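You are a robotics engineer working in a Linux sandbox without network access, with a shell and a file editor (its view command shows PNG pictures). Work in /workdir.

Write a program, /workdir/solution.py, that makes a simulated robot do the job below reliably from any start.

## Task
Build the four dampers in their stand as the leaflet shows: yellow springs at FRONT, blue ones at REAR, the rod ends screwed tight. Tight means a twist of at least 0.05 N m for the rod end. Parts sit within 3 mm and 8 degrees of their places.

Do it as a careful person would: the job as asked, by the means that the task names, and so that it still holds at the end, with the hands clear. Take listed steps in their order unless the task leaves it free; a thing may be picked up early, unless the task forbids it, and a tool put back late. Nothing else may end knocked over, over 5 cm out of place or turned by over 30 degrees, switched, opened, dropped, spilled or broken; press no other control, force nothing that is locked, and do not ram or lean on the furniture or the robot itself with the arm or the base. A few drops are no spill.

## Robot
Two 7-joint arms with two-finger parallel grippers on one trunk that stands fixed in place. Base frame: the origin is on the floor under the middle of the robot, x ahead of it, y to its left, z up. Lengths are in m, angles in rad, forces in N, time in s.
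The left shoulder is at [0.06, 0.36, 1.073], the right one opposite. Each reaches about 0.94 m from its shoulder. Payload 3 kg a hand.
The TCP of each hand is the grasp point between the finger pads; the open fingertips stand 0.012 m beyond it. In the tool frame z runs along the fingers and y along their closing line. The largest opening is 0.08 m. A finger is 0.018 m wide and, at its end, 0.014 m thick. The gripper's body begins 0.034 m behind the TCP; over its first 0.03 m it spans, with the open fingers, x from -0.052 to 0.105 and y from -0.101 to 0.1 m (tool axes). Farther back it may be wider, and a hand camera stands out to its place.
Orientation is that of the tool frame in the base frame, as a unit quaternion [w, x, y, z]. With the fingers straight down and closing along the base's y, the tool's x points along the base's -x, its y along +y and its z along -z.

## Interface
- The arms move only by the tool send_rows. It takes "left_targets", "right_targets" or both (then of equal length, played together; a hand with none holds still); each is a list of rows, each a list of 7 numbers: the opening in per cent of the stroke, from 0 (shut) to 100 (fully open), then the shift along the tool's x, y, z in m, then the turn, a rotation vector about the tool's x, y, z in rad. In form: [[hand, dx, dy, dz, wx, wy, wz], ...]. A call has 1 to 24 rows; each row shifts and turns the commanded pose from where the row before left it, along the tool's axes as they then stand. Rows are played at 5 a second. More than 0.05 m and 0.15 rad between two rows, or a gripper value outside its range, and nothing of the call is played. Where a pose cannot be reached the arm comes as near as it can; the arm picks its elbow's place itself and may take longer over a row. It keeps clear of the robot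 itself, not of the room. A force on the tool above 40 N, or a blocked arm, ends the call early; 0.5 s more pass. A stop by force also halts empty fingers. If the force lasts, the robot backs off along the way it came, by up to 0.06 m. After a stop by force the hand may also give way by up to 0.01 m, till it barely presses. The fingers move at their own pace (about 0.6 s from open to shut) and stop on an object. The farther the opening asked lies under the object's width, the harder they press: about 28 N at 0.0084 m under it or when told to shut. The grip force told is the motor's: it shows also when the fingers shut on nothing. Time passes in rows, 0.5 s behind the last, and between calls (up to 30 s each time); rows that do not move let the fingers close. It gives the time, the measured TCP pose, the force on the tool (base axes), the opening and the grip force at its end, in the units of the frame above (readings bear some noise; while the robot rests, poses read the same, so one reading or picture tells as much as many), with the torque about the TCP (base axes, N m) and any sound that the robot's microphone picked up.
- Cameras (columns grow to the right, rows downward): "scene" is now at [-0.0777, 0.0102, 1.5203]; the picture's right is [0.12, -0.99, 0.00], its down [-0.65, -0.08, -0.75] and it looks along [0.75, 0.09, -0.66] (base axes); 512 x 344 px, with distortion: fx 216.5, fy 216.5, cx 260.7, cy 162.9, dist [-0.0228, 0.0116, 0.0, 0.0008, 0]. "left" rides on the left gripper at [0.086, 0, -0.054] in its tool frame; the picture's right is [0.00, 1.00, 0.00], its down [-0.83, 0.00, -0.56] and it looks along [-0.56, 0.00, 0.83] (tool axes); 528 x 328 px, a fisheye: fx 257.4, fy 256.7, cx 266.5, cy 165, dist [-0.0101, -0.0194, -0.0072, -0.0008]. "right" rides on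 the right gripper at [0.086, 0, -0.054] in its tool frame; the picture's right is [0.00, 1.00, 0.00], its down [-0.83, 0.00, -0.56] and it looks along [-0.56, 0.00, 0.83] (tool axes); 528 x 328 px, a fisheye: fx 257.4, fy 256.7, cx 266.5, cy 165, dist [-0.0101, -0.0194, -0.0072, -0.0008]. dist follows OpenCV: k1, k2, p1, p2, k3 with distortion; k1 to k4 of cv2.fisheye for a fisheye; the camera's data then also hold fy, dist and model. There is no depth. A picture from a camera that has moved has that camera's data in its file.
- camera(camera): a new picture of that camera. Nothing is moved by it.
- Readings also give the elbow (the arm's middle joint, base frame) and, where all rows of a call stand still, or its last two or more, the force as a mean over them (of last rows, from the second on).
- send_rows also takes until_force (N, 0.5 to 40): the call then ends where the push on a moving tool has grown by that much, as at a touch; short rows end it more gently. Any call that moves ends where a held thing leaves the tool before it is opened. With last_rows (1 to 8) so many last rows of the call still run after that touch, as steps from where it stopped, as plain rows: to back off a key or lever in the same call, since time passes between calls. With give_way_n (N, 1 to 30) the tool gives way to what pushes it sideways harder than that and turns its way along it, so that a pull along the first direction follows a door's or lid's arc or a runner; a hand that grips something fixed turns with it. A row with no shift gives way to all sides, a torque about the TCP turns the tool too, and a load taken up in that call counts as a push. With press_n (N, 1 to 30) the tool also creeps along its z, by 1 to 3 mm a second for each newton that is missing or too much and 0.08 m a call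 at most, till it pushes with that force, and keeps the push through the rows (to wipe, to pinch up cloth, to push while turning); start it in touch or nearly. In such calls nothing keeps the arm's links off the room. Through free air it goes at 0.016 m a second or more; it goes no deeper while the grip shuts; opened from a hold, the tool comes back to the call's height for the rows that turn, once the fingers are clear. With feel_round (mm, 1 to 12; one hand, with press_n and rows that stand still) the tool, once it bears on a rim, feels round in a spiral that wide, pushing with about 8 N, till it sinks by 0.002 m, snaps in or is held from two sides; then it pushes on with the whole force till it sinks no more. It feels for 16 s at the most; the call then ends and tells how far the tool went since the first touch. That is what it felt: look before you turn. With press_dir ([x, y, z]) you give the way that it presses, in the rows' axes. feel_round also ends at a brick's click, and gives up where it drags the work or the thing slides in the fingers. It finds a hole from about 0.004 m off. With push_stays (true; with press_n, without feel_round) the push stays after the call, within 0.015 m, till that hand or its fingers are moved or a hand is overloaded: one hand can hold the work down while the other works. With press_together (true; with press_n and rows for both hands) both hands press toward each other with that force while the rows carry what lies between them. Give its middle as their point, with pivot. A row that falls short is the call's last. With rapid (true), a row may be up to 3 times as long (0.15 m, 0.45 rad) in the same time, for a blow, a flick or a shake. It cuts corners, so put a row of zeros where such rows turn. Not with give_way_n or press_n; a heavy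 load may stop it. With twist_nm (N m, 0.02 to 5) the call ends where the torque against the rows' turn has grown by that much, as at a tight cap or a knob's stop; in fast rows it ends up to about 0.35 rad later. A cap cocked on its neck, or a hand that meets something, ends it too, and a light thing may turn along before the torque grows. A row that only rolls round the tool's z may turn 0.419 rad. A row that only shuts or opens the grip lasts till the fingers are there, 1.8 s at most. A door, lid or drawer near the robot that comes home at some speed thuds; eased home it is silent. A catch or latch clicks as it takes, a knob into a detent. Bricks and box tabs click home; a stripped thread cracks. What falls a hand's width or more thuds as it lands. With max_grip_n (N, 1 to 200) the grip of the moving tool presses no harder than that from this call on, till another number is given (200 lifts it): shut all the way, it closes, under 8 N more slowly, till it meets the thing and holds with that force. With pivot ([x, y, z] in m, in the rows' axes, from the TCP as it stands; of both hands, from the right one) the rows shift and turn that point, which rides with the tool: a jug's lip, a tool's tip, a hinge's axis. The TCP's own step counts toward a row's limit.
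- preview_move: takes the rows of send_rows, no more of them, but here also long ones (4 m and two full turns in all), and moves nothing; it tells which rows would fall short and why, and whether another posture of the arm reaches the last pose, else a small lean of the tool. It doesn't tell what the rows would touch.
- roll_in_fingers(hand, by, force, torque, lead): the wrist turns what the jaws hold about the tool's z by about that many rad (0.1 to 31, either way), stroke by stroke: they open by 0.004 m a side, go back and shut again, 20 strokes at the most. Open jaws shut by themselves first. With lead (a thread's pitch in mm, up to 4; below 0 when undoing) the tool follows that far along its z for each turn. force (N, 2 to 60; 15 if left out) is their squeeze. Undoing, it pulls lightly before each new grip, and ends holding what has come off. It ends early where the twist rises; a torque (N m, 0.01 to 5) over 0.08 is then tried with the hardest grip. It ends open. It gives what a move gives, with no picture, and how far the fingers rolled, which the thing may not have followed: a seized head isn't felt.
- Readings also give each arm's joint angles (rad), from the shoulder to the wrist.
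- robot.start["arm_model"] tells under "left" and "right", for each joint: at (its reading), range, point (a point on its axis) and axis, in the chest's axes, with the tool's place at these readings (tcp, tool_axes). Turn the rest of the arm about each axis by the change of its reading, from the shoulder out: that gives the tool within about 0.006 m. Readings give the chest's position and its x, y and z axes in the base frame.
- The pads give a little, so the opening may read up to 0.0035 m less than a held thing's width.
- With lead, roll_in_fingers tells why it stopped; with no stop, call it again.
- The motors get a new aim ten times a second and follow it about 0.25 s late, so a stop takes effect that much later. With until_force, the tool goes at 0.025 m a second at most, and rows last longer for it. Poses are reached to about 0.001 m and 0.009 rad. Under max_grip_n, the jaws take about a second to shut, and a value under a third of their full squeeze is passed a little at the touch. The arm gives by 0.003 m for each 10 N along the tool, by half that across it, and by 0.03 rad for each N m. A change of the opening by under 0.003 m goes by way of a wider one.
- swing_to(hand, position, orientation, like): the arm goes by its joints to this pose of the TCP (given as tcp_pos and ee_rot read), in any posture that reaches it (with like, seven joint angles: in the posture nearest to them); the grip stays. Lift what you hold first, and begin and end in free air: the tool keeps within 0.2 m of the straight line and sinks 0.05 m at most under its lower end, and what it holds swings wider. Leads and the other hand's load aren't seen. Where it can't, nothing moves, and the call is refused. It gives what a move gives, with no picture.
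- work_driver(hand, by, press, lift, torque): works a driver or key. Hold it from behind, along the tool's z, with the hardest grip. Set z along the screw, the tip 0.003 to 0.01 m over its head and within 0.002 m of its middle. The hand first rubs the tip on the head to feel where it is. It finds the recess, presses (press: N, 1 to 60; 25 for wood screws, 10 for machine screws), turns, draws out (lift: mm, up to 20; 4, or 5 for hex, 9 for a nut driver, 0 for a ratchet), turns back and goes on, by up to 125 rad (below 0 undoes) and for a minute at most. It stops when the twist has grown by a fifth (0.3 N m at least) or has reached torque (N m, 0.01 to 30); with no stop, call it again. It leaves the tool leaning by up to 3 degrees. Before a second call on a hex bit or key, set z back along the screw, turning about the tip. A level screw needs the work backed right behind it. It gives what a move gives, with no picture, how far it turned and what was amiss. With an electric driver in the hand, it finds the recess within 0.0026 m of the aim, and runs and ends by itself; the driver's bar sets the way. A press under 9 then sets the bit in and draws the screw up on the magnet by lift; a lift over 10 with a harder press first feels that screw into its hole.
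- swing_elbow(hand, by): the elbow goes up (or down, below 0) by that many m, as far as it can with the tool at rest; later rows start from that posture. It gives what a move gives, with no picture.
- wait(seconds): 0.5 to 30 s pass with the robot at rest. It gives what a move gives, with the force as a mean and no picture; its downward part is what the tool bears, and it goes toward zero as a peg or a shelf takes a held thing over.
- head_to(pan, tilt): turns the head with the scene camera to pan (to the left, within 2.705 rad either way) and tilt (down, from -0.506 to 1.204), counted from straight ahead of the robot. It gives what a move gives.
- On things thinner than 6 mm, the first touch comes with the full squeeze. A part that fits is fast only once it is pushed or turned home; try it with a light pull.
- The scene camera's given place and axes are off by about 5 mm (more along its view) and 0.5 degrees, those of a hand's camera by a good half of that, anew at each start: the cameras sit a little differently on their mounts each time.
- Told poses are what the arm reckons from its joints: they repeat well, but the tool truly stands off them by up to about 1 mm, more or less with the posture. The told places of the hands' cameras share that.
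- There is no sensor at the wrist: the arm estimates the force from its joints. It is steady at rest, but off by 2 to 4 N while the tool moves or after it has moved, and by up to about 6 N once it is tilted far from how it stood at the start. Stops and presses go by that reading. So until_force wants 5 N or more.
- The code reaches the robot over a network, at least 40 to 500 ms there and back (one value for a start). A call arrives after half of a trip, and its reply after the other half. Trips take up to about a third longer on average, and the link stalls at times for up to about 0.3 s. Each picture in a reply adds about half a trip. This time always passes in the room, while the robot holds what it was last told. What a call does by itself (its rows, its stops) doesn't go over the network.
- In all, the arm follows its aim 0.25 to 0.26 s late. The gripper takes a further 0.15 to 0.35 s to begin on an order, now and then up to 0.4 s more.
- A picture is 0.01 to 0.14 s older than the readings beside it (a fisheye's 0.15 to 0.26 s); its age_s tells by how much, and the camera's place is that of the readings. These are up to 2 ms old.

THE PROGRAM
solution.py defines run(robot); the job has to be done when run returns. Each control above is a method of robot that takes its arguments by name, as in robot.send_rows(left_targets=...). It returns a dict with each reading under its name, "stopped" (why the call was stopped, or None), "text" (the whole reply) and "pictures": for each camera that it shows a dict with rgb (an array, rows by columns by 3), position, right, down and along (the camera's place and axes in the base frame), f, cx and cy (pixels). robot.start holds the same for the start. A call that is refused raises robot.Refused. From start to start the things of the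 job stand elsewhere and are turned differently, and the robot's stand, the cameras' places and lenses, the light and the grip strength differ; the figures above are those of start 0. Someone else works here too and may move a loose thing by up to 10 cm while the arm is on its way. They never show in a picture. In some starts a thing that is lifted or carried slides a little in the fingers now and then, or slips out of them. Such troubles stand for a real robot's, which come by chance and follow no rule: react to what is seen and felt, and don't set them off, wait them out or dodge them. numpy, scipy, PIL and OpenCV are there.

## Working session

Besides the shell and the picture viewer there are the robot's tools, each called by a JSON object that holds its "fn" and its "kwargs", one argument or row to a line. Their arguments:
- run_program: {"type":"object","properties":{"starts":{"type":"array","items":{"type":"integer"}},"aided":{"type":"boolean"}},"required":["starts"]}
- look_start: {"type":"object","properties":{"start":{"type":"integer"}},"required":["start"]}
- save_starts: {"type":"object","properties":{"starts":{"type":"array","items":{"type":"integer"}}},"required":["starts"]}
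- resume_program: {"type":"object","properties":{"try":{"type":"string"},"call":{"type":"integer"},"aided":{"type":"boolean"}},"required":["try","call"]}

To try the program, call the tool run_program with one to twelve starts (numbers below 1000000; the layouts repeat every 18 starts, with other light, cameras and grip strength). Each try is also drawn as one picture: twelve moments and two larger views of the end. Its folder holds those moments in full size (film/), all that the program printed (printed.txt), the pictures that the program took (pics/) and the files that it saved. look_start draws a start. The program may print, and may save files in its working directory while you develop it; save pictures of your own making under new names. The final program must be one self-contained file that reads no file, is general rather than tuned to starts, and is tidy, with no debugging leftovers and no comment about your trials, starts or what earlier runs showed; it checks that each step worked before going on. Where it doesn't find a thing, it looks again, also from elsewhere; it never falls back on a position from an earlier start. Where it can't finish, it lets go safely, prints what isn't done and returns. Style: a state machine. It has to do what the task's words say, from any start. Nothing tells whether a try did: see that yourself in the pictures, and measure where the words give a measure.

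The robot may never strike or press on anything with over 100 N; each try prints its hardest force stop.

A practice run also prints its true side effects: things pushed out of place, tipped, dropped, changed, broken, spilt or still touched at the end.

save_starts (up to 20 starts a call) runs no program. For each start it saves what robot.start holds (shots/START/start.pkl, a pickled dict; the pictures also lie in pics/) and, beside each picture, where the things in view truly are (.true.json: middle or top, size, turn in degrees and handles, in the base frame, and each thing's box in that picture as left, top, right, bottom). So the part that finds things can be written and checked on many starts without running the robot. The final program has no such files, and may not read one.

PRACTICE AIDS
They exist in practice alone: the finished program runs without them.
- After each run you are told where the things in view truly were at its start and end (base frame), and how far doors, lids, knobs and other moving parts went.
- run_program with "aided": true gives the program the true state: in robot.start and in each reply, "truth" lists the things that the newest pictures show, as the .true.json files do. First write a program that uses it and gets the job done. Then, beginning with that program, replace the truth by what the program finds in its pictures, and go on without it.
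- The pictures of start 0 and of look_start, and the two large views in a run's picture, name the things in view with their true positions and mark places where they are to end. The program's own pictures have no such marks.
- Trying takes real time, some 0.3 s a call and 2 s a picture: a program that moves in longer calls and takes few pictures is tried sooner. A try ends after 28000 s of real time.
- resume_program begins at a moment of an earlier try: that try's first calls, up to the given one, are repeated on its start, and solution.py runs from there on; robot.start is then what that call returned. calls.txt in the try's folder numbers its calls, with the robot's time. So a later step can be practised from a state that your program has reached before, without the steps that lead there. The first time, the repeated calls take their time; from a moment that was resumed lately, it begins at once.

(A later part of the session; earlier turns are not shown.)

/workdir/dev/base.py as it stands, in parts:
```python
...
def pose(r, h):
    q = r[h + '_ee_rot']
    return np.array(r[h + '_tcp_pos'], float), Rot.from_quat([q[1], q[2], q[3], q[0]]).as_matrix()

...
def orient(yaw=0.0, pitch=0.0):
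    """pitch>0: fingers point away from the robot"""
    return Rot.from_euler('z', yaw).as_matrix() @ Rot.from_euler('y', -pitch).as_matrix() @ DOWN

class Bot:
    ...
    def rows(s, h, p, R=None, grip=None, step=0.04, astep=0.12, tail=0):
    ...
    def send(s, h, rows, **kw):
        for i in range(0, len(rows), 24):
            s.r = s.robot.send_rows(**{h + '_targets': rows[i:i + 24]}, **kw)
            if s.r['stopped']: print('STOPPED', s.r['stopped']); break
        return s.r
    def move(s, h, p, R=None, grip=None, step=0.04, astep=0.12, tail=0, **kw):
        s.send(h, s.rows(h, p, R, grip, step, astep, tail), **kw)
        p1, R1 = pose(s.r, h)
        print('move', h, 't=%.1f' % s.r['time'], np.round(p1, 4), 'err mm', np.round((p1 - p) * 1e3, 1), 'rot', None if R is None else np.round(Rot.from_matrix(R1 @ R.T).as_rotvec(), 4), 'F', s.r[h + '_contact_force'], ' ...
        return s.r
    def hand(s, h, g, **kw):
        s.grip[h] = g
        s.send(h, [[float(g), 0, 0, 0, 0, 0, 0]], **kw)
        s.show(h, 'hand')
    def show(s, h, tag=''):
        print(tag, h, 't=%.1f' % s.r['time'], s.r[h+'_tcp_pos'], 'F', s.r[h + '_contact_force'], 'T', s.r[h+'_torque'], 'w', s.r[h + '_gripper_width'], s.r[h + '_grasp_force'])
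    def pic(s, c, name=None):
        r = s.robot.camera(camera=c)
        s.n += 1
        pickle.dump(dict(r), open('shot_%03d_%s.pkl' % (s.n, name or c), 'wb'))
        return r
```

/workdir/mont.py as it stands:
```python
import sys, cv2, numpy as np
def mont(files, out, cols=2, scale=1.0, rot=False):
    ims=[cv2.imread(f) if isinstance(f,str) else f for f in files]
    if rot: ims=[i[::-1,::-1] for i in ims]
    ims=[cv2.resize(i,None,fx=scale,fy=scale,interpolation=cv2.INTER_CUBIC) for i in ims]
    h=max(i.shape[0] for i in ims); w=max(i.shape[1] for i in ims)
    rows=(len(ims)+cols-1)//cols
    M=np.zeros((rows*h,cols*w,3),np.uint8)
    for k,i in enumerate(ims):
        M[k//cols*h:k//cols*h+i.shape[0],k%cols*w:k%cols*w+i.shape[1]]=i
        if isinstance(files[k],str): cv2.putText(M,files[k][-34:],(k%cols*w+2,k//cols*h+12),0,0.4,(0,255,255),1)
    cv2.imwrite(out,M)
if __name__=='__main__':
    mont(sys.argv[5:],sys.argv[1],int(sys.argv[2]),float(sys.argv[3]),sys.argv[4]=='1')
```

View /workdir/tmp/a.png

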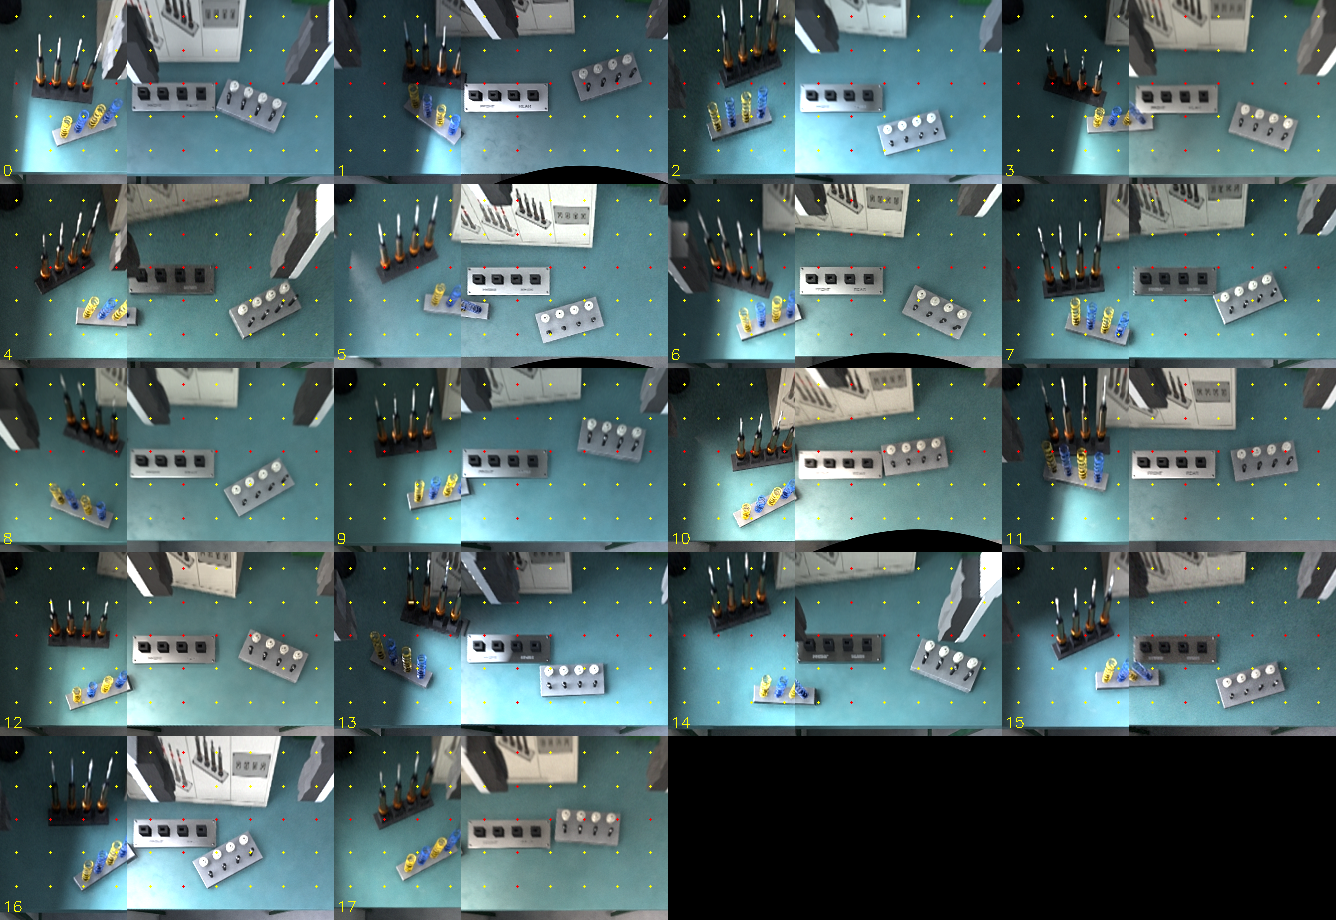

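```bash
cd /workdir; cat > dev/e2.py <<'E'
def run(robot):
    b = Bot(robot)
    h='right'
    b.move(h, [0.72, -0.02, 0.85], orient(0, 0))
    for i in range(3):
        b.send(h, [[100,0,0,0,0,0,0]]); b.show(h,'zero'); print(b.r[h+'_ee_rot'])
    b.r=robot.wait(seconds=2); b.show(h,'wait'); print(b.r[h+'_ee_rot'])
    for ax in (1,2,3):
        for d in (0.0002,)*5+(-0.0002,)*5:
            row=[100,0,0,0,0,0,0]; row[ax]=d
            b.send(h, [row]); b.show(h,'step %d %g %s'%(ax,d,b.r[h+'_ee_rot']))
    for y in (-0.05,0.005,0.06,0.115):
        r=robot.preview_move(right_targets=b.rows(h,[0.76,y,0.855],orient(0,0))); print(y,dict(r))
    for g in (100,75,50,25,0,100):
        b.hand(h,g); b.r=robot.wait(seconds=0.5); b.show(h); b.pic(h,'fing%d'%g)
    for p,yaw,pit in [([0.74,0.0,0.80],0,0),([0.74,-0.06,0.80],0,0),([0.76,0.04,0.80],0.3,0.3),([0.76,-0.04,0.80],0.8,0.1),([0.75,-0.04,0.80],1.5,0.0),([0.74,-0.02,0.80],-0.8,0),([0.74,-0.04,0.86],-1.5,0),([0.80,0.03,0.87],0,0.3),([0.82,-0.05,0.82],0,0.3),
        ([0.75,-0.16,0.80],-0.38,0),([0.75,-0.16,0.80],0.5,0.2),([0.75,-0.16,0.80],1.2,0.2),([0.77,-0.19,0.80],-0.38,0.4),([0.79,-0.19,0.81],-0.38,0.0),([0.75,-0.16,0.80],-1.2,0.2)]:
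        b.move(h,p,orient(yaw,pit),tail=2); b.pic(h)
    b.move('right', [0.6, -0.25, 0.95], orient(0, 0))
    h='left'
    b.move(h, [0.72, 0.1, 0.92], orient(0, 0))
    b.move(h, [0.72, 0.08, 0.85], orient(0, 0))
    for g in (100,75,50,25,0,100):
        b.hand(h,g); b.r=robot.wait(seconds=0.5); b.show(h); b.pic(h,'fing%d'%g)
    for p,yaw,pit in [([0.74,0.03,0.80],0,0),([0.76,0.1,0.80],0,0),([0.76,0.0,0.80],-0.3,0.3),([0.76,0.08,0.82],-0.8,0.1),([0.75,0.08,0.82],-1.5,0.0),([0.74,0.08,0.82],0.8,0),([0.74,0.08,0.86],1.5,0),([0.80,0.06,0.87],0,0.3),([0.82,0.11,0.82],0,0.3),([0.75,0.11,0.89],0,0),
        ([0.78,0.32,0.87],0,0),([0.78,0.39,0.87],0.6,0),([0.78,0.39,0.87],-0.8,0),([0.79,0.34,0.87],-0.12,0.5),([0.68,0.28,0.87],0,0),([0.68,0.28,0.83],0,0.3),([0.66,0.3,0.83],0.8,0.1),([0.66,0.3,0.83],-0.4,0.1)]:
        b.move(h,p,orient(yaw,pit),tail=2); b.pic(h)
    b.move(h,[0.70,0.3,0.89],orient(-0.12,0))
    b.move(h,[0.776,0.298,0.87],orient(-0.12,0.15),grip=40)
    b.move(h,[0.776,0.298,0.812],orient(-0.12,0.15),until_force=8); b.pic(h)
    b.hand(h,0,max_grip_n=20); b.pic(h)
    b.move(h,[0.776,0.298,0.90],orient(-0.12,0.15),step=0.01); b.pic(h)
    b.move(h,[0.72,0.10,0.90],orient(-0.12,0.15)); b.pic(h)
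    b.move('right',[0.70,0.0,0.85],orient(1.0,0.7),tail=2); b.pic('right')
    b.move('right',[0.71,0.04,0.84],orient(1.3,0.8),tail=2); b.pic('right')
    b.move(h,[0.72,0.10,0.92],orient(-1.5,0.0),tail=2); b.pic('right')
    print(' '*3000)
E
cat dev/base.py dev/e2.py > solution.py
```

```text
(no output)
```

{"fn": "run_program", "kwargs": {
  "starts": [0],
  "aided": true
}}

```text
start 0: the program ran to its end; ended at 206 s after 160 calls; force stops 0; side effects: sk body3 is still touched; picture: runs/004_start0/film.png
truly, at the start (base frame, m): damper body middle [0.791, 0.429, 0.793], turned -97.0 degrees; damper spring middle [0.643, 0.36, 0.778], turned -71.0 degrees; spring cup middle [0.78, -0.146, 0.758], turned -112.0 degrees; damper body middle [0.786, 0.385, 0.793], turned -97.0 degrees; damper spring middle [0.672, 0.277, 0.778], turned -71.0 degrees; spring cup middle [0.764, -0.187, 0.758], turned -112.0 degrees; damper body middle [0.781, 0.341, 0.793], turned -97.0 degrees; damper spring middle [0.686, 0.236, 0.778], turned -71.0 degrees; spring cup middle [0.747, -0.227, 0.758], turned -112.0 degrees; damper body middle [0.776, 0.298, 0.793], turned -97.0 degrees; damper spring middle [0.658, 0.319, 0.778], turned -71.0 degrees; spring cup middle [0.73, -0.268, 0.758], turned -112.0 degrees; rod end middle [0.74, -0.129, 0.765], turned -112.0 degrees; rod end middle [0.723, -0.17, 0.765], turned -112.0 degrees; rod end middle [0.706, -0.211, 0.765], turned -112.0 degrees; rod end middle [0.689, -0.251, 0.765], turned -112.0 degrees
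truly, at the end (base frame, m): damper body middle [0.791, 0.429, 0.793], turned -97.0 degrees; damper spring middle [0.643, 0.36, 0.778], turned -71.0 degrees; spring cup middle [0.78, -0.146, 0.758], turned -112.0 degrees; damper body middle [0.786, 0.385, 0.793], turned -97.0 degrees; damper spring middle [0.672, 0.277, 0.778], turned -71.0 degrees; spring cup middle [0.764, -0.187, 0.758], turned -112.0 degrees; damper body middle [0.781, 0.341, 0.793], turned -97.0 degrees; damper spring middle [0.686, 0.236, 0.778], turned -71.0 degrees; spring cup middle [0.747, -0.227, 0.758], turned -112.0 degrees; damper body middle [0.72, 0.104, 0.9], turned -175.0 degrees; damper spring middle [0.658, 0.319, 0.778], turned -71.0 degrees; spring cup middle [0.73, -0.268, 0.758], turned -112.0 degrees; rod end middle [0.74, -0.129, 0.765], turned -112.0 degrees; rod end middle [0.723, -0.17, 0.765], turned -112.0 degrees; rod end middle [0.706, -0.211, 0.765], turned -112.0 degrees; rod end middle [0.689, -0.251, 0.765], turned -112.0 degrees
```

```bash
cd /workdir; R=runs/004_start0; sed -n 1,43p $R/printed.txt | sed 's/ T \[.*//' | cut -c1-600; grep -c . $R/printed.txt; tail -10 $R/printed.txt | cut -c1-220; grep -i stop $R/printed.txt; grep "^ " $R/printed.txt | sed 's/.* w /w /' | head -6; ls $R/pics/*.png | tail -8
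```

```text
move right t=2.1 [ 0.7188 -0.0206  0.8504] err mm [-1.2 -0.6  0.4] rot [-0.002  0.004  0.   ] F [-1.2, 0.7, -1.2]
zero right t=3.0 [0.7193, -0.0205, 0.8501] F [0.0, 0.7, -2.4]
[0.0, 0.0, 1.0, 0.0]
zero right t=4.0 [0.7193, -0.0205, 0.8501] F [0.0, 0.8, -2.5]
[0.0, 0.0, 1.0, 0.0]
zero right t=5.1 [0.7193, -0.0205, 0.8501] F [0.0, 1.0, -2.3]
[0.0, 0.0, 1.0, 0.0]
wait right t=7.9 [0.7193, -0.0205, 0.8501] F [0.1, 1.3, -2.2]
[0.0, 0.0, 1.0, 0.0]
step 1 0.0002 [0.0, 0.0, 1.0, 0.0] right t=8.9 [0.7193, -0.0205, 0.8501] F [0.1, 1.3, -2.1]
step 1 0.0002 [0.0, 0.0, 1.0, 0.0] right t=9.9 [0.7193, -0.0205, 0.8501] F [0.1, 1.3, -1.9]
step 1 0.0002 [0.0, 0.0, 1.0, 0.0] right t=10.9 [0.7193, -0.0205, 0.8501] F [0.3, 1.4, -1.8]
step 1 0.0002 [0.0, 0.0, 1.0, 0.0] right t=11.9 [0.7193, -0.0205, 0.8501] F [0.1, 1.5, -1.8]
step 1 0.0002 [0.0, 0.0, 1.0, 0.0] right t=12.9 [0.7185, -0.0204, 0.8502] F [-0.2, 1.4, -1.8]
step 1 -0.0002 [0.0, 0.0, 1.0, 0.0] right t=13.8 [0.7186, -0.0204, 0.8502] F [-0.2, 1.5, -1.8]
step 1 -0.0002 [0.0, 0.0, 1.0, 0.0] right t=14.8 [0.7195, -0.0202, 0.85] F [-0.7, 1.8, -1.5]
step 1 -0.0002 [0.0, 0.0, 1.0, 0.0] right t=15.8 [0.7194, -0.0202, 0.8501] F [-0.9, 1.5, -1.7]
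step 1 -0.0002 [0.0, 0.0, 1.0, 0.0] right t=16.8 [0.7194, -0.0202, 0.8501] F [-0.8, 1.5, -1.5]
step 1 -0.0002 [0.0, 0.0, 1.0, 0.0] right t=17.8 [0.7194, -0.0202, 0.8501] F [-0.9, 1.2, -1.6]
step 2 0.0002 [0.0, 0.0, 1.0, 0.0] right t=18.8 [0.7194, -0.0202, 0.8501] F [-0.8, 1.2, -1.5]
step 2 0.0002 [0.0, 0.0, 1.0, 0.0] right t=19.8 [0.7194, -0.0202, 0.8501] F [-0.7, 1.3, -1.5]
step 2 0.0002 [0.0, 0.0, 1.0, 0.0] right t=20.8 [0.7193, -0.0193, 0.8501] F [-0.6, 0.8, -1.6]
step 2 0.0002 [0.0, 0.0, 1.0, 0.0] right t=21.8 [0.7193, -0.0194, 0.85] F [-0.8, 1.0, -1.7]
step 2 0.0002 [0.0, 0.0, 1.0, 0.0] right t=22.8 [0.7193, -0.0194, 0.85] F [-0.7, 1.1, -1.7]
step 2 -0.0002 [0.0, 0.0, 1.0, 0.0] right t=23.8 [0.7193, -0.0193, 0.85] F [-0.8, 1.3, -1.8]
step 2 -0.0002 [0.0, 0.0, 1.0, 0.0] right t=24.8 [0.7193, -0.0194, 0.85] F [-0.7, 1.4, -1.5]
step 2 -0.0002 [0.0, 0.0, 1.0, 0.0] right t=25.8 [0.7193, -0.0194, 0.85] F [-0.8, 1.1, -1.7]
step 2 -0.0002 [0.0, 0.0, 1.0, 0.0] right t=26.8 [0.7194, -0.0203, 0.8499] F [-0.5, 1.2, -1.5]
step 2 -0.0002 [0.0, 0.0, 1.0, 0.0] right t=27.7 [0.7194, -0.0202, 0.85] F [-0.4, 1.5, -1.5]
step 3 0.0002 [0.0, 0.0, 1.0, 0.0] right t=28.7 [0.7194, -0.0202, 0.8499] F [-0.3, 1.3, -1.5]
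step 3 0.0002 [0.0, 0.0, 1.0, 0.0] right t=29.7 [0.7194, -0.0203, 0.8499] F [-0.2, 1.2, -1.4]
step 3 0.0002 [0.0, 0.0, 1.0, 0.0] right t=30.7 [0.7195, -0.0202, 0.849] F [-0.2, 1.3, -0.9]
step 3 0.0002 [0.0, 0.0, 1.0, 0.0] right t=31.7 [0.7195, -0.0201, 0.8492] F [0.1, 1.2, -1.0]
step 3 0.0002 [0.0, 0.0, 1.0, 0.0] right t=32.7 [0.7195, -0.0201, 0.8492] F [0.2, 1.1, -1.1]
step 3 -0.0002 [0.0, 0.0, 1.0, 0.0] right t=33.7 [0.7195, -0.0201, 0.8492] F [0.0, 1.1, -1.1]
step 3 -0.0002 [0.0, 0.0, 1.0, 0.0] right t=34.7 [0.7195, -0.0201, 0.8492] F [0.0, 1.0, -1.0]
step 3 -0.0002 [0.0, 0.0, 1.0, 0.0] right t=35.7 [0.7195, -0.0201, 0.8492] F [0.2, 1.0, -0.9]
step 3 -0.0002 [0.0, 0.0, 1.0, 0.0] right t=36.7 [0.7195, -0.0203, 0.8502] F [-0.1, 1.0, -2.1]
step 3 -0.0002 [0.0, 0.0, 1.0, 0.0] right t=37.7 [0.7195, -0.0203, 0.85] F [0.2, 1.0, -1.9]
-0.05 {'stopped': None, 'text': 'every row is in reach', 'every row is in reach': '', 'truth': [{'name': 'damper body', 'centre': [0.791, 0.429, 0.793], 'size': [0.026, 0.026, 0.097], 'yaw': -97.0, 'tilt': 0, 'foot_top_z': [0.745, 0.842]}, {'name': 'damper spring', 'centre': [0.643, 0.36, 0.778], 'size': [0.024, 0.024, 0.052], 'yaw': -71.0, 'tilt': 0, 'foot_top_z': [0.752, 0.804]}, {'name': 'spring cup', 'centre': [0.78, -0.146, 0.758], 'size': [0.025, 0.025, 0.013], 'yaw': -112.0, 'tilt': 0, 'foot_top_z': [0.752, 0.765]}, {'name': 'damper body', 'centre': [0.786, 0.385, 0.793], 'size': [0.026
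0.005 {'stopped': None, 'text': 'every row is in reach', 'every row is in reach': '', 'truth': [{'name': 'damper body', 'centre': [0.791, 0.429, 0.793], 'size': [0.026, 0.026, 0.097], 'yaw': -97.0, 'tilt': 0, 'foot_top_z': [0.745, 0.842]}, {'name': 'damper spring', 'centre': [0.643, 0.36, 0.778], 'size': [0.024, 0.024, 0.052], 'yaw': -71.0, 'tilt': 0, 'foot_top_z': [0.752, 0.804]}, {'name': 'spring cup', 'centre': [0.78, -0.146, 0.758], 'size': [0.025, 0.025, 0.013], 'yaw': -112.0, 'tilt': 0, 'foot_top_z': [0.752, 0.765]}, {'name': 'damper body', 'centre': [0.786, 0.385, 0.793], 'size': [0.026
0.06 {'stopped': None, 'text': 'right hand would fall short: row 3 (row 3: the arm is stretched; short by 0.011 m and 0.0 rad; no clear posture reaches the last pose from here; it does with the tool turned by [0.367, -0.367, 0.0] rad about the base axes)', 'right hand would fall short': 'row 3 (row 3: the arm is stretched; short by 0.011 m and 0.0 rad; no clear posture reaches the last pose from here; it does with the tool turned by [0.367, -0.367, 0.0] rad about the base axes)', 'truth': [{'name': 'damper body', 'centre': [0.791, 0.429, 0.793], 'size': [0.026, 0.026, 0.097], 'yaw': -97.0, 'ti
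0.115 {'stopped': None, 'text': 'right hand would fall short: row 3, 4 (row 3: the arm is stretched; short by 0.015 m and 0.0 rad; no clear posture reaches the last pose from here)', 'right hand would fall short': 'row 3, 4 (row 3: the arm is stretched; short by 0.015 m and 0.0 rad; no clear posture reaches the last pose from here)', 'truth': [{'name': 'damper body', 'centre': [0.791, 0.429, 0.793], 'size': [0.026, 0.026, 0.097], 'yaw': -97.0, 'tilt': 0, 'foot_top_z': [0.745, 0.842]}, {'name': 'damper spring', 'centre': [0.643, 0.36, 0.778], 'size': [0.024, 0.024, 0.052], 'yaw': -71.0, 'tilt':
113
move left t=182.8 [0.6993 0.2996 0.8897] err mm [-0.7 -0.4 -0.3] rot [-0.0059  0.0024  0.0019] F [-1.2, 0.8, 0.2] T [-0.12, -0.15, -0.04] w 0.0795 0.2 []
move left t=184.5 [0.7766 0.2981 0.8699] err mm [ 0.6  0.1 -0.1] rot [ 0.0011  0.0015 -0.0004] F [-2.7, -0.1, -0.3] T [0.02, -0.24, -0.18] w 0.0318 0.1 []
move left t=187.6 [0.7762 0.2988 0.8119] err mm [ 0.2  0.8 -0.1] rot [ 0.0011  0.0015 -0.0004] F [-0.9, 0.2, 1.6] T [0.05, -0.14, 0.06] w 0.0318 0.0 []
hand left t=190.3 [0.7761, 0.2982, 0.8121] F [0.0, 1.2, 0.3] T [-0.11, -0.08, 0.0] w 0.0171 16.6
move left t=193.3 [0.7756 0.2985 0.9001] err mm [-0.4  0.5  0.1] rot [ 0.0011  0.0015 -0.0004] F [-1.2, 0.0, -1.4] T [0.0, -0.27, -0.1] w 0.0171 16.6 []
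move left t=195.7 [0.7186 0.1001 0.8999] err mm [-1.4  0.1 -0.1] rot [ 0.0009 -0.0065 -0.0043] F [-0.9, 0.2, -0.9] T [0.01, -0.02, 0.02] w 0.0171 16.5 []
move right t=199.6 [ 6.994e-01 -3.000e-04  8.501e-01] err mm [-0.6 -0.3  0.1] rot [-0.001  -0.0031 -0.0014] F [0.4, 1.2, -1.6] T [-0.19, 0.14, 0.25] w 0.0798 0.0 []
move right t=201.8 [0.7099 0.0411 0.8396] err mm [-0.1  1.1 -0.4] rot [-0.0036  0.005   0.0016] F [2.1, 2.0, -3.8] T [-0.05, -0.13, 0.35] w 0.0798 0.1 []
move left t=205.8 [0.7205 0.1011 0.9187] err mm [ 0.5  1.1 -1.3] rot [ 0.0015 -0.0014  0.0098] F [-0.5, 0.1, 0.8] T [-0.02, -0.05, -0.01] w 0.0171 16.6 []
                                                                                                                                                                                                                            
-0.05 {'stopped': None, 'text': 'every row is in reach', 'every row is in reach': '', 'truth': [{'name': 'damper body', 'centre': [0.791, 0.429, 0.793], 'size': [0.026, 0.026, 0.097], 'yaw': -97.0, 'tilt': 0, 'foot_top_z': [0.745, 0.842]}, {'name': 'damper spring', 'centre': [0.643, 0.36, 0.778], 'size': [0.024, 0.024, 0.052], 'yaw': -71.0, 'tilt': 0, 'foot_top_z': [0.752, 0.804]}, {'name': 'spring cup', 'centre': [0.78, -0.146, 0.758], 'size': [0.025, 0.025, 0.013], 'yaw': -112.0, 'tilt': 0, 'foot_top_z': [0.752, 0.765]}, {'name': 'damper body', 'centre': [0.786, 0.385, 0.793], 'size': [0.026, 0.026, 0.097], 'yaw': -97.0, 'tilt': 0, 'foot_top_z': [0.745, 0.842]}, {'name': 'damper spring', 'centre': [0.672, 0.277, 0.778], 'size': [0.024, 0.024, 0.052], 'yaw': -71.0, 'tilt': 0, 'foot_top_z': [0.752, 0.804]}, {'name': 'spring cup', 'centre': [0.764, -0.187, 0.758], 'size': [0.025, 0.025, 0.013], 'yaw': -112.0, 'tilt': 0, 'foot_top_z': [0.752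, 0.765]}, {'name': 'damper body', 'centre': [0.781, 0.341, 0.793], 'size': [0.026, 0.026, 0.097], 'yaw': -97.0, 'tilt': 0, 'foot_top_z': [0.745, 0.842]}, {'name': 'damper spring', 'centre': [0.686, 0.236, 0.778], 'size': [0.024, 0.024, 0.052], 'yaw': -71.0, 'tilt': 0, 'foot_top_z': [0.752, 0.804]}, {'name': 'spring cup', 'centre': [0.747, -0.227, 0.758], 'size': [0.025, 0.025, 0.013], 'yaw': -112.0, 'tilt': 0, 'foot_top_z': [0.752, 0.765]}, {'name': 'damper body', 'centre': [0.776, 0.298, 0.793], 'size': [0.026, 0.026, 0.097], 'yaw': -97.0, 'tilt': 0, 'foot_top_z': [0.745, 0.842]}, {'name': 'damper spring', 'centre': [0.658, 0.319, 0.778], 'size': [0.024, 0.024, 0.052], 'yaw': -71.0, 'tilt': 0, 'foot_top_z': [0.752, 0.804]}, {'name': 'spring cup', 'centre': [0.73, -0.268, 0.758], 'size': [0.025, 0.025, 0.013], 'yaw': -112.0, 'tilt': 0, 'foot_top_z': [0.752, 0.765]}, {'name': 'rod end', 'centre': [0.74, -0.129, 0.765], 'size': [0.013, 0.01, 0.026], 'yaw': -112.0, 'tilt': 0, 'foot_top_z': [0.752, 0.777]}, {'name': 'rod end', 'centre': [0.723, -0.17, 0.765], 'size': [0.013, 0.01, 0.026], 'yaw': -112.0, 'tilt': 0, 'foot_top_z': [0.752, 0.777]}, {'name': 'rod end', 'centre': [0.706, -0.211, 0.765], 'size': [0.013, 0.01, 0.026], 'yaw': -112.0, 'tilt': 0, 'foot_top_z': [0.752, 0.777]}, {'name': 'rod end', 'centre': [0.689, -0.251, 0.765], 'size': [0.013, 0.01, 0.026], 'yaw': -112.0, 'tilt': 0, 'foot_top_z': [0.752, 0.777]}], 'pictures': {}}
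0.005 {'stopped': None, 'text': 'every row is in reach', 'every row is in reach': '', 'truth': [{'name': 'damper body', 'centre': [0.791, 0.429, 0.793], 'size': [0.026, 0.026, 0.097], 'yaw': -97.0, 'tilt': 0, 'foot_top_z': [0.745, 0.842]}, {'name': 'damper spring', 'centre': [0.643, 0.36, 0.778], 'size': [0.024, 0.024, 0.052], 'yaw': -71.0, 'tilt': 0, 'foot_top_z': [0.752, 0.804]}, {'name': 'spring cup', 'centre': [0.78, -0.146, 0.758], 'size': [0.025, 0.025, 0.013], 'yaw': -112.0, 'tilt': 0, 'foot_top_z': [0.752, 0.765]}, {'name': 'damper body', 'centre': [0.786, 0.385, 0.793], 'size': [0.026, 0.026, 0.097], 'yaw': -97.0, 'tilt': 0, 'foot_top_z': [0.745, 0.842]}, {'name': 'damper spring', 'centre': [0.672, 0.277, 0.778], 'size': [0.024, 0.024, 0.052], 'yaw': -71.0, 'tilt': 0, 'foot_top_z': [0.752, 0.804]}, {'name': 'spring cup', 'centre': [0.764, -0.187, 0.758], 'size': [0.025, 0.025, 0.013], 'yaw': -112.0, 'tilt': 0, 'foot_top_z': [0.752, 0.765]}, {'name': 'damper body', 'centre': [0.781, 0.341, 0.793], 'size': [0.026, 0.026, 0.097], 'yaw': -97.0, 'tilt': 0, 'foot_top_z': [0.745, 0.842]}, {'name': 'damper spring', 'centre': [0.686, 0.236, 0.778], 'size': [0.024, 0.024, 0.052], 'yaw': -71.0, 'tilt': 0, 'foot_top_z': [0.752, 0.804]}, {'name': 'spring cup', 'centre': [0.747, -0.227, 0.758], 'size': [0.025, 0.025, 0.013], 'yaw': -112.0, 'tilt': 0, 'foot_top_z': [0.752, 0.765]}, {'name': 'damper body', 'centre': [0.776, 0.298, 0.793], 'size': [0.026, 0.026, 0.097], 'yaw': -97.0, 'tilt': 0, 'foot_top_z': [0.745, 0.842]}, {'name': 'damper spring', 'centre': [0.658, 0.319, 0.778], 'size': [0.024, 0.024, 0.052], 'yaw': -71.0, 'tilt': 0, 'foot_top_z': [0.752, 0.804]}, {'name': 'spring cup', 'centre': [0.73, -0.268, 0.758], 'size': [0.025, 0.025, 0.013], 'yaw': -112.0, 'tilt': 0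, 'foot_top_z': [0.752, 0.765]}, {'name': 'rod end', 'centre': [0.74, -0.129, 0.765], 'size': [0.013, 0.01, 0.026], 'yaw': -112.0, 'tilt': 0, 'foot_top_z': [0.752, 0.777]}, {'name': 'rod end', 'centre': [0.723, -0.17, 0.765], 'size': [0.013, 0.01, 0.026], 'yaw': -112.0, 'tilt': 0, 'foot_top_z': [0.752, 0.777]}, {'name': 'rod end', 'centre': [0.706, -0.211, 0.765], 'size': [0.013, 0.01, 0.026], 'yaw': -112.0, 'tilt': 0, 'foot_top_z': [0.752, 0.777]}, {'name': 'rod end', 'centre': [0.689, -0.251, 0.765], 'size': [0.013, 0.01, 0.026], 'yaw': -112.0, 'tilt': 0, 'foot_top_z': [0.752, 0.777]}], 'pictures': {}}
0.06 {'stopped': None, 'text': 'right hand would fall short: row 3 (row 3: the arm is stretched; short by 0.011 m and 0.0 rad; no clear posture reaches the last pose from here; it does with the tool turned by [0.367, -0.367, 0.0] rad about the base axes)', 'right hand would fall short': 'row 3 (row 3: the arm is stretched; short by 0.011 m and 0.0 rad; no clear posture reaches the last pose from here; it does with the tool turned by [0.367, -0.367, 0.0] rad about the base axes)', 'truth': [{'name': 'damper body', 'centre': [0.791, 0.429, 0.793], 'size': [0.026, 0.026, 0.097], 'yaw': -97.0, 'tilt': 0, 'foot_top_z': [0.745, 0.842]}, {'name': 'damper spring', 'centre': [0.643, 0.36, 0.778], 'size': [0.024, 0.024, 0.052], 'yaw': -71.0, 'tilt': 0, 'foot_top_z': [0.752, 0.804]}, {'name': 'spring cup', 'centre': [0.78, -0.146, 0.758], 'size': [0.025, 0.025, 0.013], 'yaw': -112.0, 'tilt': 0, 'foot_top_z': [0.752, 0.765]}, {'name': 'damper body', 'centre': [0.786, 0.385, 0.793], 'size': [0.026, 0.026, 0.097], 'yaw': -97.0, 'tilt': 0, 'foot_top_z': [0.745, 0.842]}, {'name': 'damper spring', 'centre': [0.672, 0.277, 0.778], 'size': [0.024, 0.024, 0.052], 'yaw': -71.0, 'tilt': 0, 'foot_top_z':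 [0.752, 0.804]}, {'name': 'spring cup', 'centre': [0.764, -0.187, 0.758], 'size': [0.025, 0.025, 0.013], 'yaw': -112.0, 'tilt': 0, 'foot_top_z': [0.752, 0.765]}, {'name': 'damper body', 'centre': [0.781, 0.341, 0.793], 'size': [0.026, 0.026, 0.097], 'yaw': -97.0, 'tilt': 0, 'foot_top_z': [0.745, 0.842]}, {'name': 'damper spring', 'centre': [0.686, 0.236, 0.778], 'size': [0.024, 0.024, 0.052], 'yaw': -71.0, 'tilt': 0, 'foot_top_z': [0.752, 0.804]}, {'name': 'spring cup', 'centre': [0.747, -0.227, 0.758], 'size': [0.025, 0.025, 0.013], 'yaw': -112.0, 'tilt': 0, 'foot_top_z': [0.752, 0.765]}, {'name': 'damper body', 'centre': [0.776, 0.298, 0.793], 'size': [0.026, 0.026, 0.097], 'yaw': -97.0, 'tilt': 0, 'foot_top_z': [0.745, 0.842]}, {'name': 'damper spring', 'centre': [0.658, 0.319, 0.778], 'size': [0.024, 0.024, 0.052], 'yaw': -71.0, 'tilt': 0, 'foot_top_z': [0.752, 0.804]}, {'name': 'spring cup', 'centre': [0.73, -0.268, 0.758], 'size': [0.025, 0.025, 0.013], 'yaw': -112.0, 'tilt': 0, 'foot_top_z': [0.752, 0.765]}, {'name': 'rod end', 'centre': [0.74, -0.129, 0.765], 'size': [0.013, 0.01, 0.026], 'yaw': -112.0, 'tilt': 0, 'foot_top_z': [0.752, 0.777]}, {'name': 'rod end', 'centre': [0.723, -0.17, 0.765], 'size': [0.013, 0.01, 0.026], 'yaw': -112.0, 'tilt': 0, 'foot_top_z': [0.752, 0.777]}, {'name': 'rod end', 'centre': [0.706, -0.211, 0.765], 'size': [0.013, 0.01, 0.026], 'yaw': -112.0, 'tilt': 0, 'foot_top_z': [0.752, 0.777]}, {'name': 'rod end', 'centre': [0.689, -0.251, 0.765], 'size': [0.013, 0.01, 0.026], 'yaw': -112.0, 'tilt': 0, 'foot_top_z': [0.752, 0.777]}], 'pictures': {}}
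0.115 {'stopped': None, 'text': 'right hand would fall short: row 3, 4 (row 3: the arm is stretched; short by 0.015 m and 0.0 rad; no clear posture reaches the last pose from here)', 'right hand would fall short': 'row 3, 4 (row 3: the arm is stretched; short by 0.015 m and 0.0 rad; no clear posture reaches the last pose from here)', 'truth': [{'name': 'damper body', 'centre': [0.791, 0.429, 0.793], 'size': [0.026, 0.026, 0.097], 'yaw': -97.0, 'tilt': 0, 'foot_top_z': [0.745, 0.842]}, {'name': 'damper spring', 'centre': [0.643, 0.36, 0.778], 'size': [0.024, 0.024, 0.052], 'yaw': -71.0, 'tilt': 0, 'foot_top_z': [0.752, 0.804]}, {'name': 'spring cup', 'centre': [0.78, -0.146, 0.758], 'size': [0.025, 0.025, 0.013], 'yaw': -112.0, 'tilt': 0, 'foot_top_z': [0.752, 0.765]}, {'name': 'damper body', 'centre': [0.786, 0.385, 0.793], 'size': [0.026, 0.026, 0.097], 'yaw': -97.0, 'tilt': 0, 'foot_top_z': [0.745, 0.842]}, {'name': 'damper spring', 'centre': [0.672, 0.277, 0.778], 'size': [0.024, 0.024, 0.052], 'yaw': -71.0, 'tilt': 0, 'foot_top_z': [0.752, 0.804]}, {'name': 'spring cup', 'centre': [0.764, -0.187, 0.758], 'size': [0.025, 0.025, 0.013], 'yaw': -112.0, 'tilt': 0, 'foot_top_z': [0.752, 0.765]}, {'name': 'damper body', 'centre': [0.781, 0.341, 0.793], 'size': [0.026, 0.026, 0.097], 'yaw': -97.0, 'tilt': 0, 'foot_top_z': [0.745, 0.842]}, {'name': 'damper spring', 'centre': [0.686, 0.236, 0.778], 'size': [0.024, 0.024, 0.052], 'yaw': -71.0, 'tilt': 0, 'foot_top_z': [0.752, 0.804]}, {'name': 'spring cup', 'centre': [0.747, -0.227, 0.758], 'size': [0.025, 0.025, 0.013], 'yaw': -112.0, 'tilt': 0, 'foot_top_z': [0.752, 0.765]}, {'name': 'damper body', 'centre': [0.776, 0.298, 0.793], 'size': [0.026, 0.026, 0.097], 'yaw': -97.0, 'tilt': 0, 'foot_top_z': [0.745, 0.842]}, {'name':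 'damper spring', 'centre': [0.658, 0.319, 0.778], 'size': [0.024, 0.024, 0.052], 'yaw': -71.0, 'tilt': 0, 'foot_top_z': [0.752, 0.804]}, {'name': 'spring cup', 'centre': [0.73, -0.268, 0.758], 'size': [0.025, 0.025, 0.013], 'yaw': -112.0, 'tilt': 0, 'foot_top_z': [0.752, 0.765]}, {'name': 'rod end', 'centre': [0.74, -0.129, 0.765], 'size': [0.013, 0.01, 0.026], 'yaw': -112.0, 'tilt': 0, 'foot_top_z': [0.752, 0.777]}, {'name': 'rod end', 'centre': [0.723, -0.17, 0.765], 'size': [0.013, 0.01, 0.026], 'yaw': -112.0, 'tilt': 0, 'foot_top_z': [0.752, 0.777]}, {'name': 'rod end', 'centre': [0.706, -0.211, 0.765], 'size': [0.013, 0.01, 0.026], 'yaw': -112.0, 'tilt': 0, 'foot_top_z': [0.752, 0.777]}, {'name': 'rod end', 'centre': [0.689, -0.251, 0.765], 'size': [0.013, 0.01, 0.026], 'yaw': -112.0, 'tilt': 0, 'foot_top_z': [0.752, 0.777]}], 'pictures': {}}
w 0.0801 0.0
w 0.06 0.0
w 0.0399 0.1
w 0.0201 0.1
w 0.0 22.2
w 0.0798 0.0
runs/004_start0/pics/170_left.png
runs/004_start0/pics/175_left.png
runs/004_start0/pics/177_left.png
runs/004_start0/pics/179_left.png
runs/004_start0/pics/181_left.png
runs/004_start0/pics/184_right.png
runs/004_start0/pics/186_right.png
runs/004_start0/pics/188_right.png
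```

```bash
cd /workdir; cat > dev/e3.py <<'E'
def run(robot):
    b = Bot(robot)
    h='right'
    rng=np.random.default_rng(0)
    p,R=pose(robot.start,h)
    log=[]
    def go(p1,R1,tag,tail=1,n=None):
        nonlocal p,R
        w = Rot.from_matrix(R.T @ R1).as_rotvec(); d = np.asarray(p1) - p
        n = n or int(max(1, np.ceil(np.linalg.norm(d) / 0.04), np.ceil(np.linalg.norm(w) / 0.12)))
        rows=[[100.0]+((R @ Rot.from_rotvec(w * i / n).as_matrix()).T @ d / n).tolist() + (w / n).tolist() for i in range(n)]+[[100.0]+[0.0]*6]*tail
        r=robot.send_rows(right_targets=rows); p,R=np.array(p1,float),R1
        log.append((tag,p,R,*pose(r,h),r['right_joint angles'],r['right_contact_force']))
    c=np.array([0.72,-0.02,0.85]); R0=orient(0.6,0.2)
    go(c,R0,'first')
    for i in range(1,26): go(c+[0.00015*i,0,0],R0,'x')
    for i in range(24,9,-1): go(c+[0.00015*i,0,0],R0,'x')
    for i in range(25): go(c+rng.uniform(-0.003,0.003,3),R0,'rand')
    for i in range(15): go(c+rng.uniform(-0.03,0.03,3),R0,'big')
    for i in range(20): go(c,orient(0.6+0.002*i,0.2),'yaw')
    for i in range(15): go(c+rng.uniform(-0.03,0.03,3),orient(0.6+rng.uniform(-.5,.5),rng.uniform(0,.4)),'bigrot')
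    for i in range(3): go(c+[0,0,0.01*i],R0,'back')
    pickle.dump(log,open('log.pkl','wb'))
E
cat dev/base.py dev/e3.py > solution.py;  P=runs/004_start0/pics; python3 mont.py tmp/a.png 2 1.5 1 $P/{177,181}_left.png $P/{186,188}_right.png
```

```text
(no output)
```

{"fn": "run_program", "kwargs": {
  "starts": [0]
}}

```text
start 0: the program ran to its end; ended at 155 s after 119 calls; force stops 0; side effects: none; picture: runs/005_start0/film.png
truly, at the start (base frame, m): damper body middle [0.791, 0.429, 0.793], turned -97.0 degrees; damper spring middle [0.643, 0.36, 0.778], turned -71.0 degrees; spring cup middle [0.78, -0.146, 0.758], turned -112.0 degrees; damper body middle [0.786, 0.385, 0.793], turned -97.0 degrees; damper spring middle [0.672, 0.277, 0.778], turned -71.0 degrees; spring cup middle [0.764, -0.187, 0.758], turned -112.0 degrees; damper body middle [0.781, 0.341, 0.793], turned -97.0 degrees; damper spring middle [0.686, 0.236, 0.778], turned -71.0 degrees; spring cup middle [0.747, -0.227, 0.758], turned -112.0 degrees; damper body middle [0.776, 0.298, 0.793], turned -97.0 degrees; damper spring middle [0.658, 0.319, 0.778], turned -71.0 degrees; spring cup middle [0.73, -0.268, 0.758], turned -112.0 degrees; rod end middle [0.74, -0.129, 0.765], turned -112.0 degrees; rod end middle [0.723, -0.17, 0.765], turned -112.0 degrees; rod end middle [0.706, -0.211, 0.765], turned -112.0 degrees; rod end middle [0.689, -0.251, 0.765], turned -112.0 degrees
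truly, at the end (base frame, m): damper body middle [0.791, 0.429, 0.793], turned -97.0 degrees; damper spring middle [0.643, 0.36, 0.778], turned -71.0 degrees; spring cup middle [0.78, -0.146, 0.758], turned -112.0 degrees; damper body middle [0.786, 0.385, 0.793], turned -97.0 degrees; damper spring middle [0.672, 0.277, 0.778], turned -71.0 degrees; spring cup middle [0.764, -0.187, 0.758], turned -112.0 degrees; damper body middle [0.781, 0.341, 0.793], turned -97.0 degrees; damper spring middle [0.686, 0.236, 0.778], turned -71.0 degrees; spring cup middle [0.747, -0.227, 0.758], turned -112.0 degrees; damper body middle [0.776, 0.298, 0.793], turned -97.0 degrees; damper spring middle [0.658, 0.319, 0.778], turned -71.0 degrees; spring cup middle [0.73, -0.268, 0.758], turned -112.0 degrees; rod end middle [0.74, -0.129, 0.765], turned -112.0 degrees; rod end middle [0.723, -0.17, 0.765], turned -112.0 degrees; rod end middle [0.706, -0.211, 0.765], turned -112.0 degrees; rod end middle [0.689, -0.251, 0.765], turned -112.0 degrees
```

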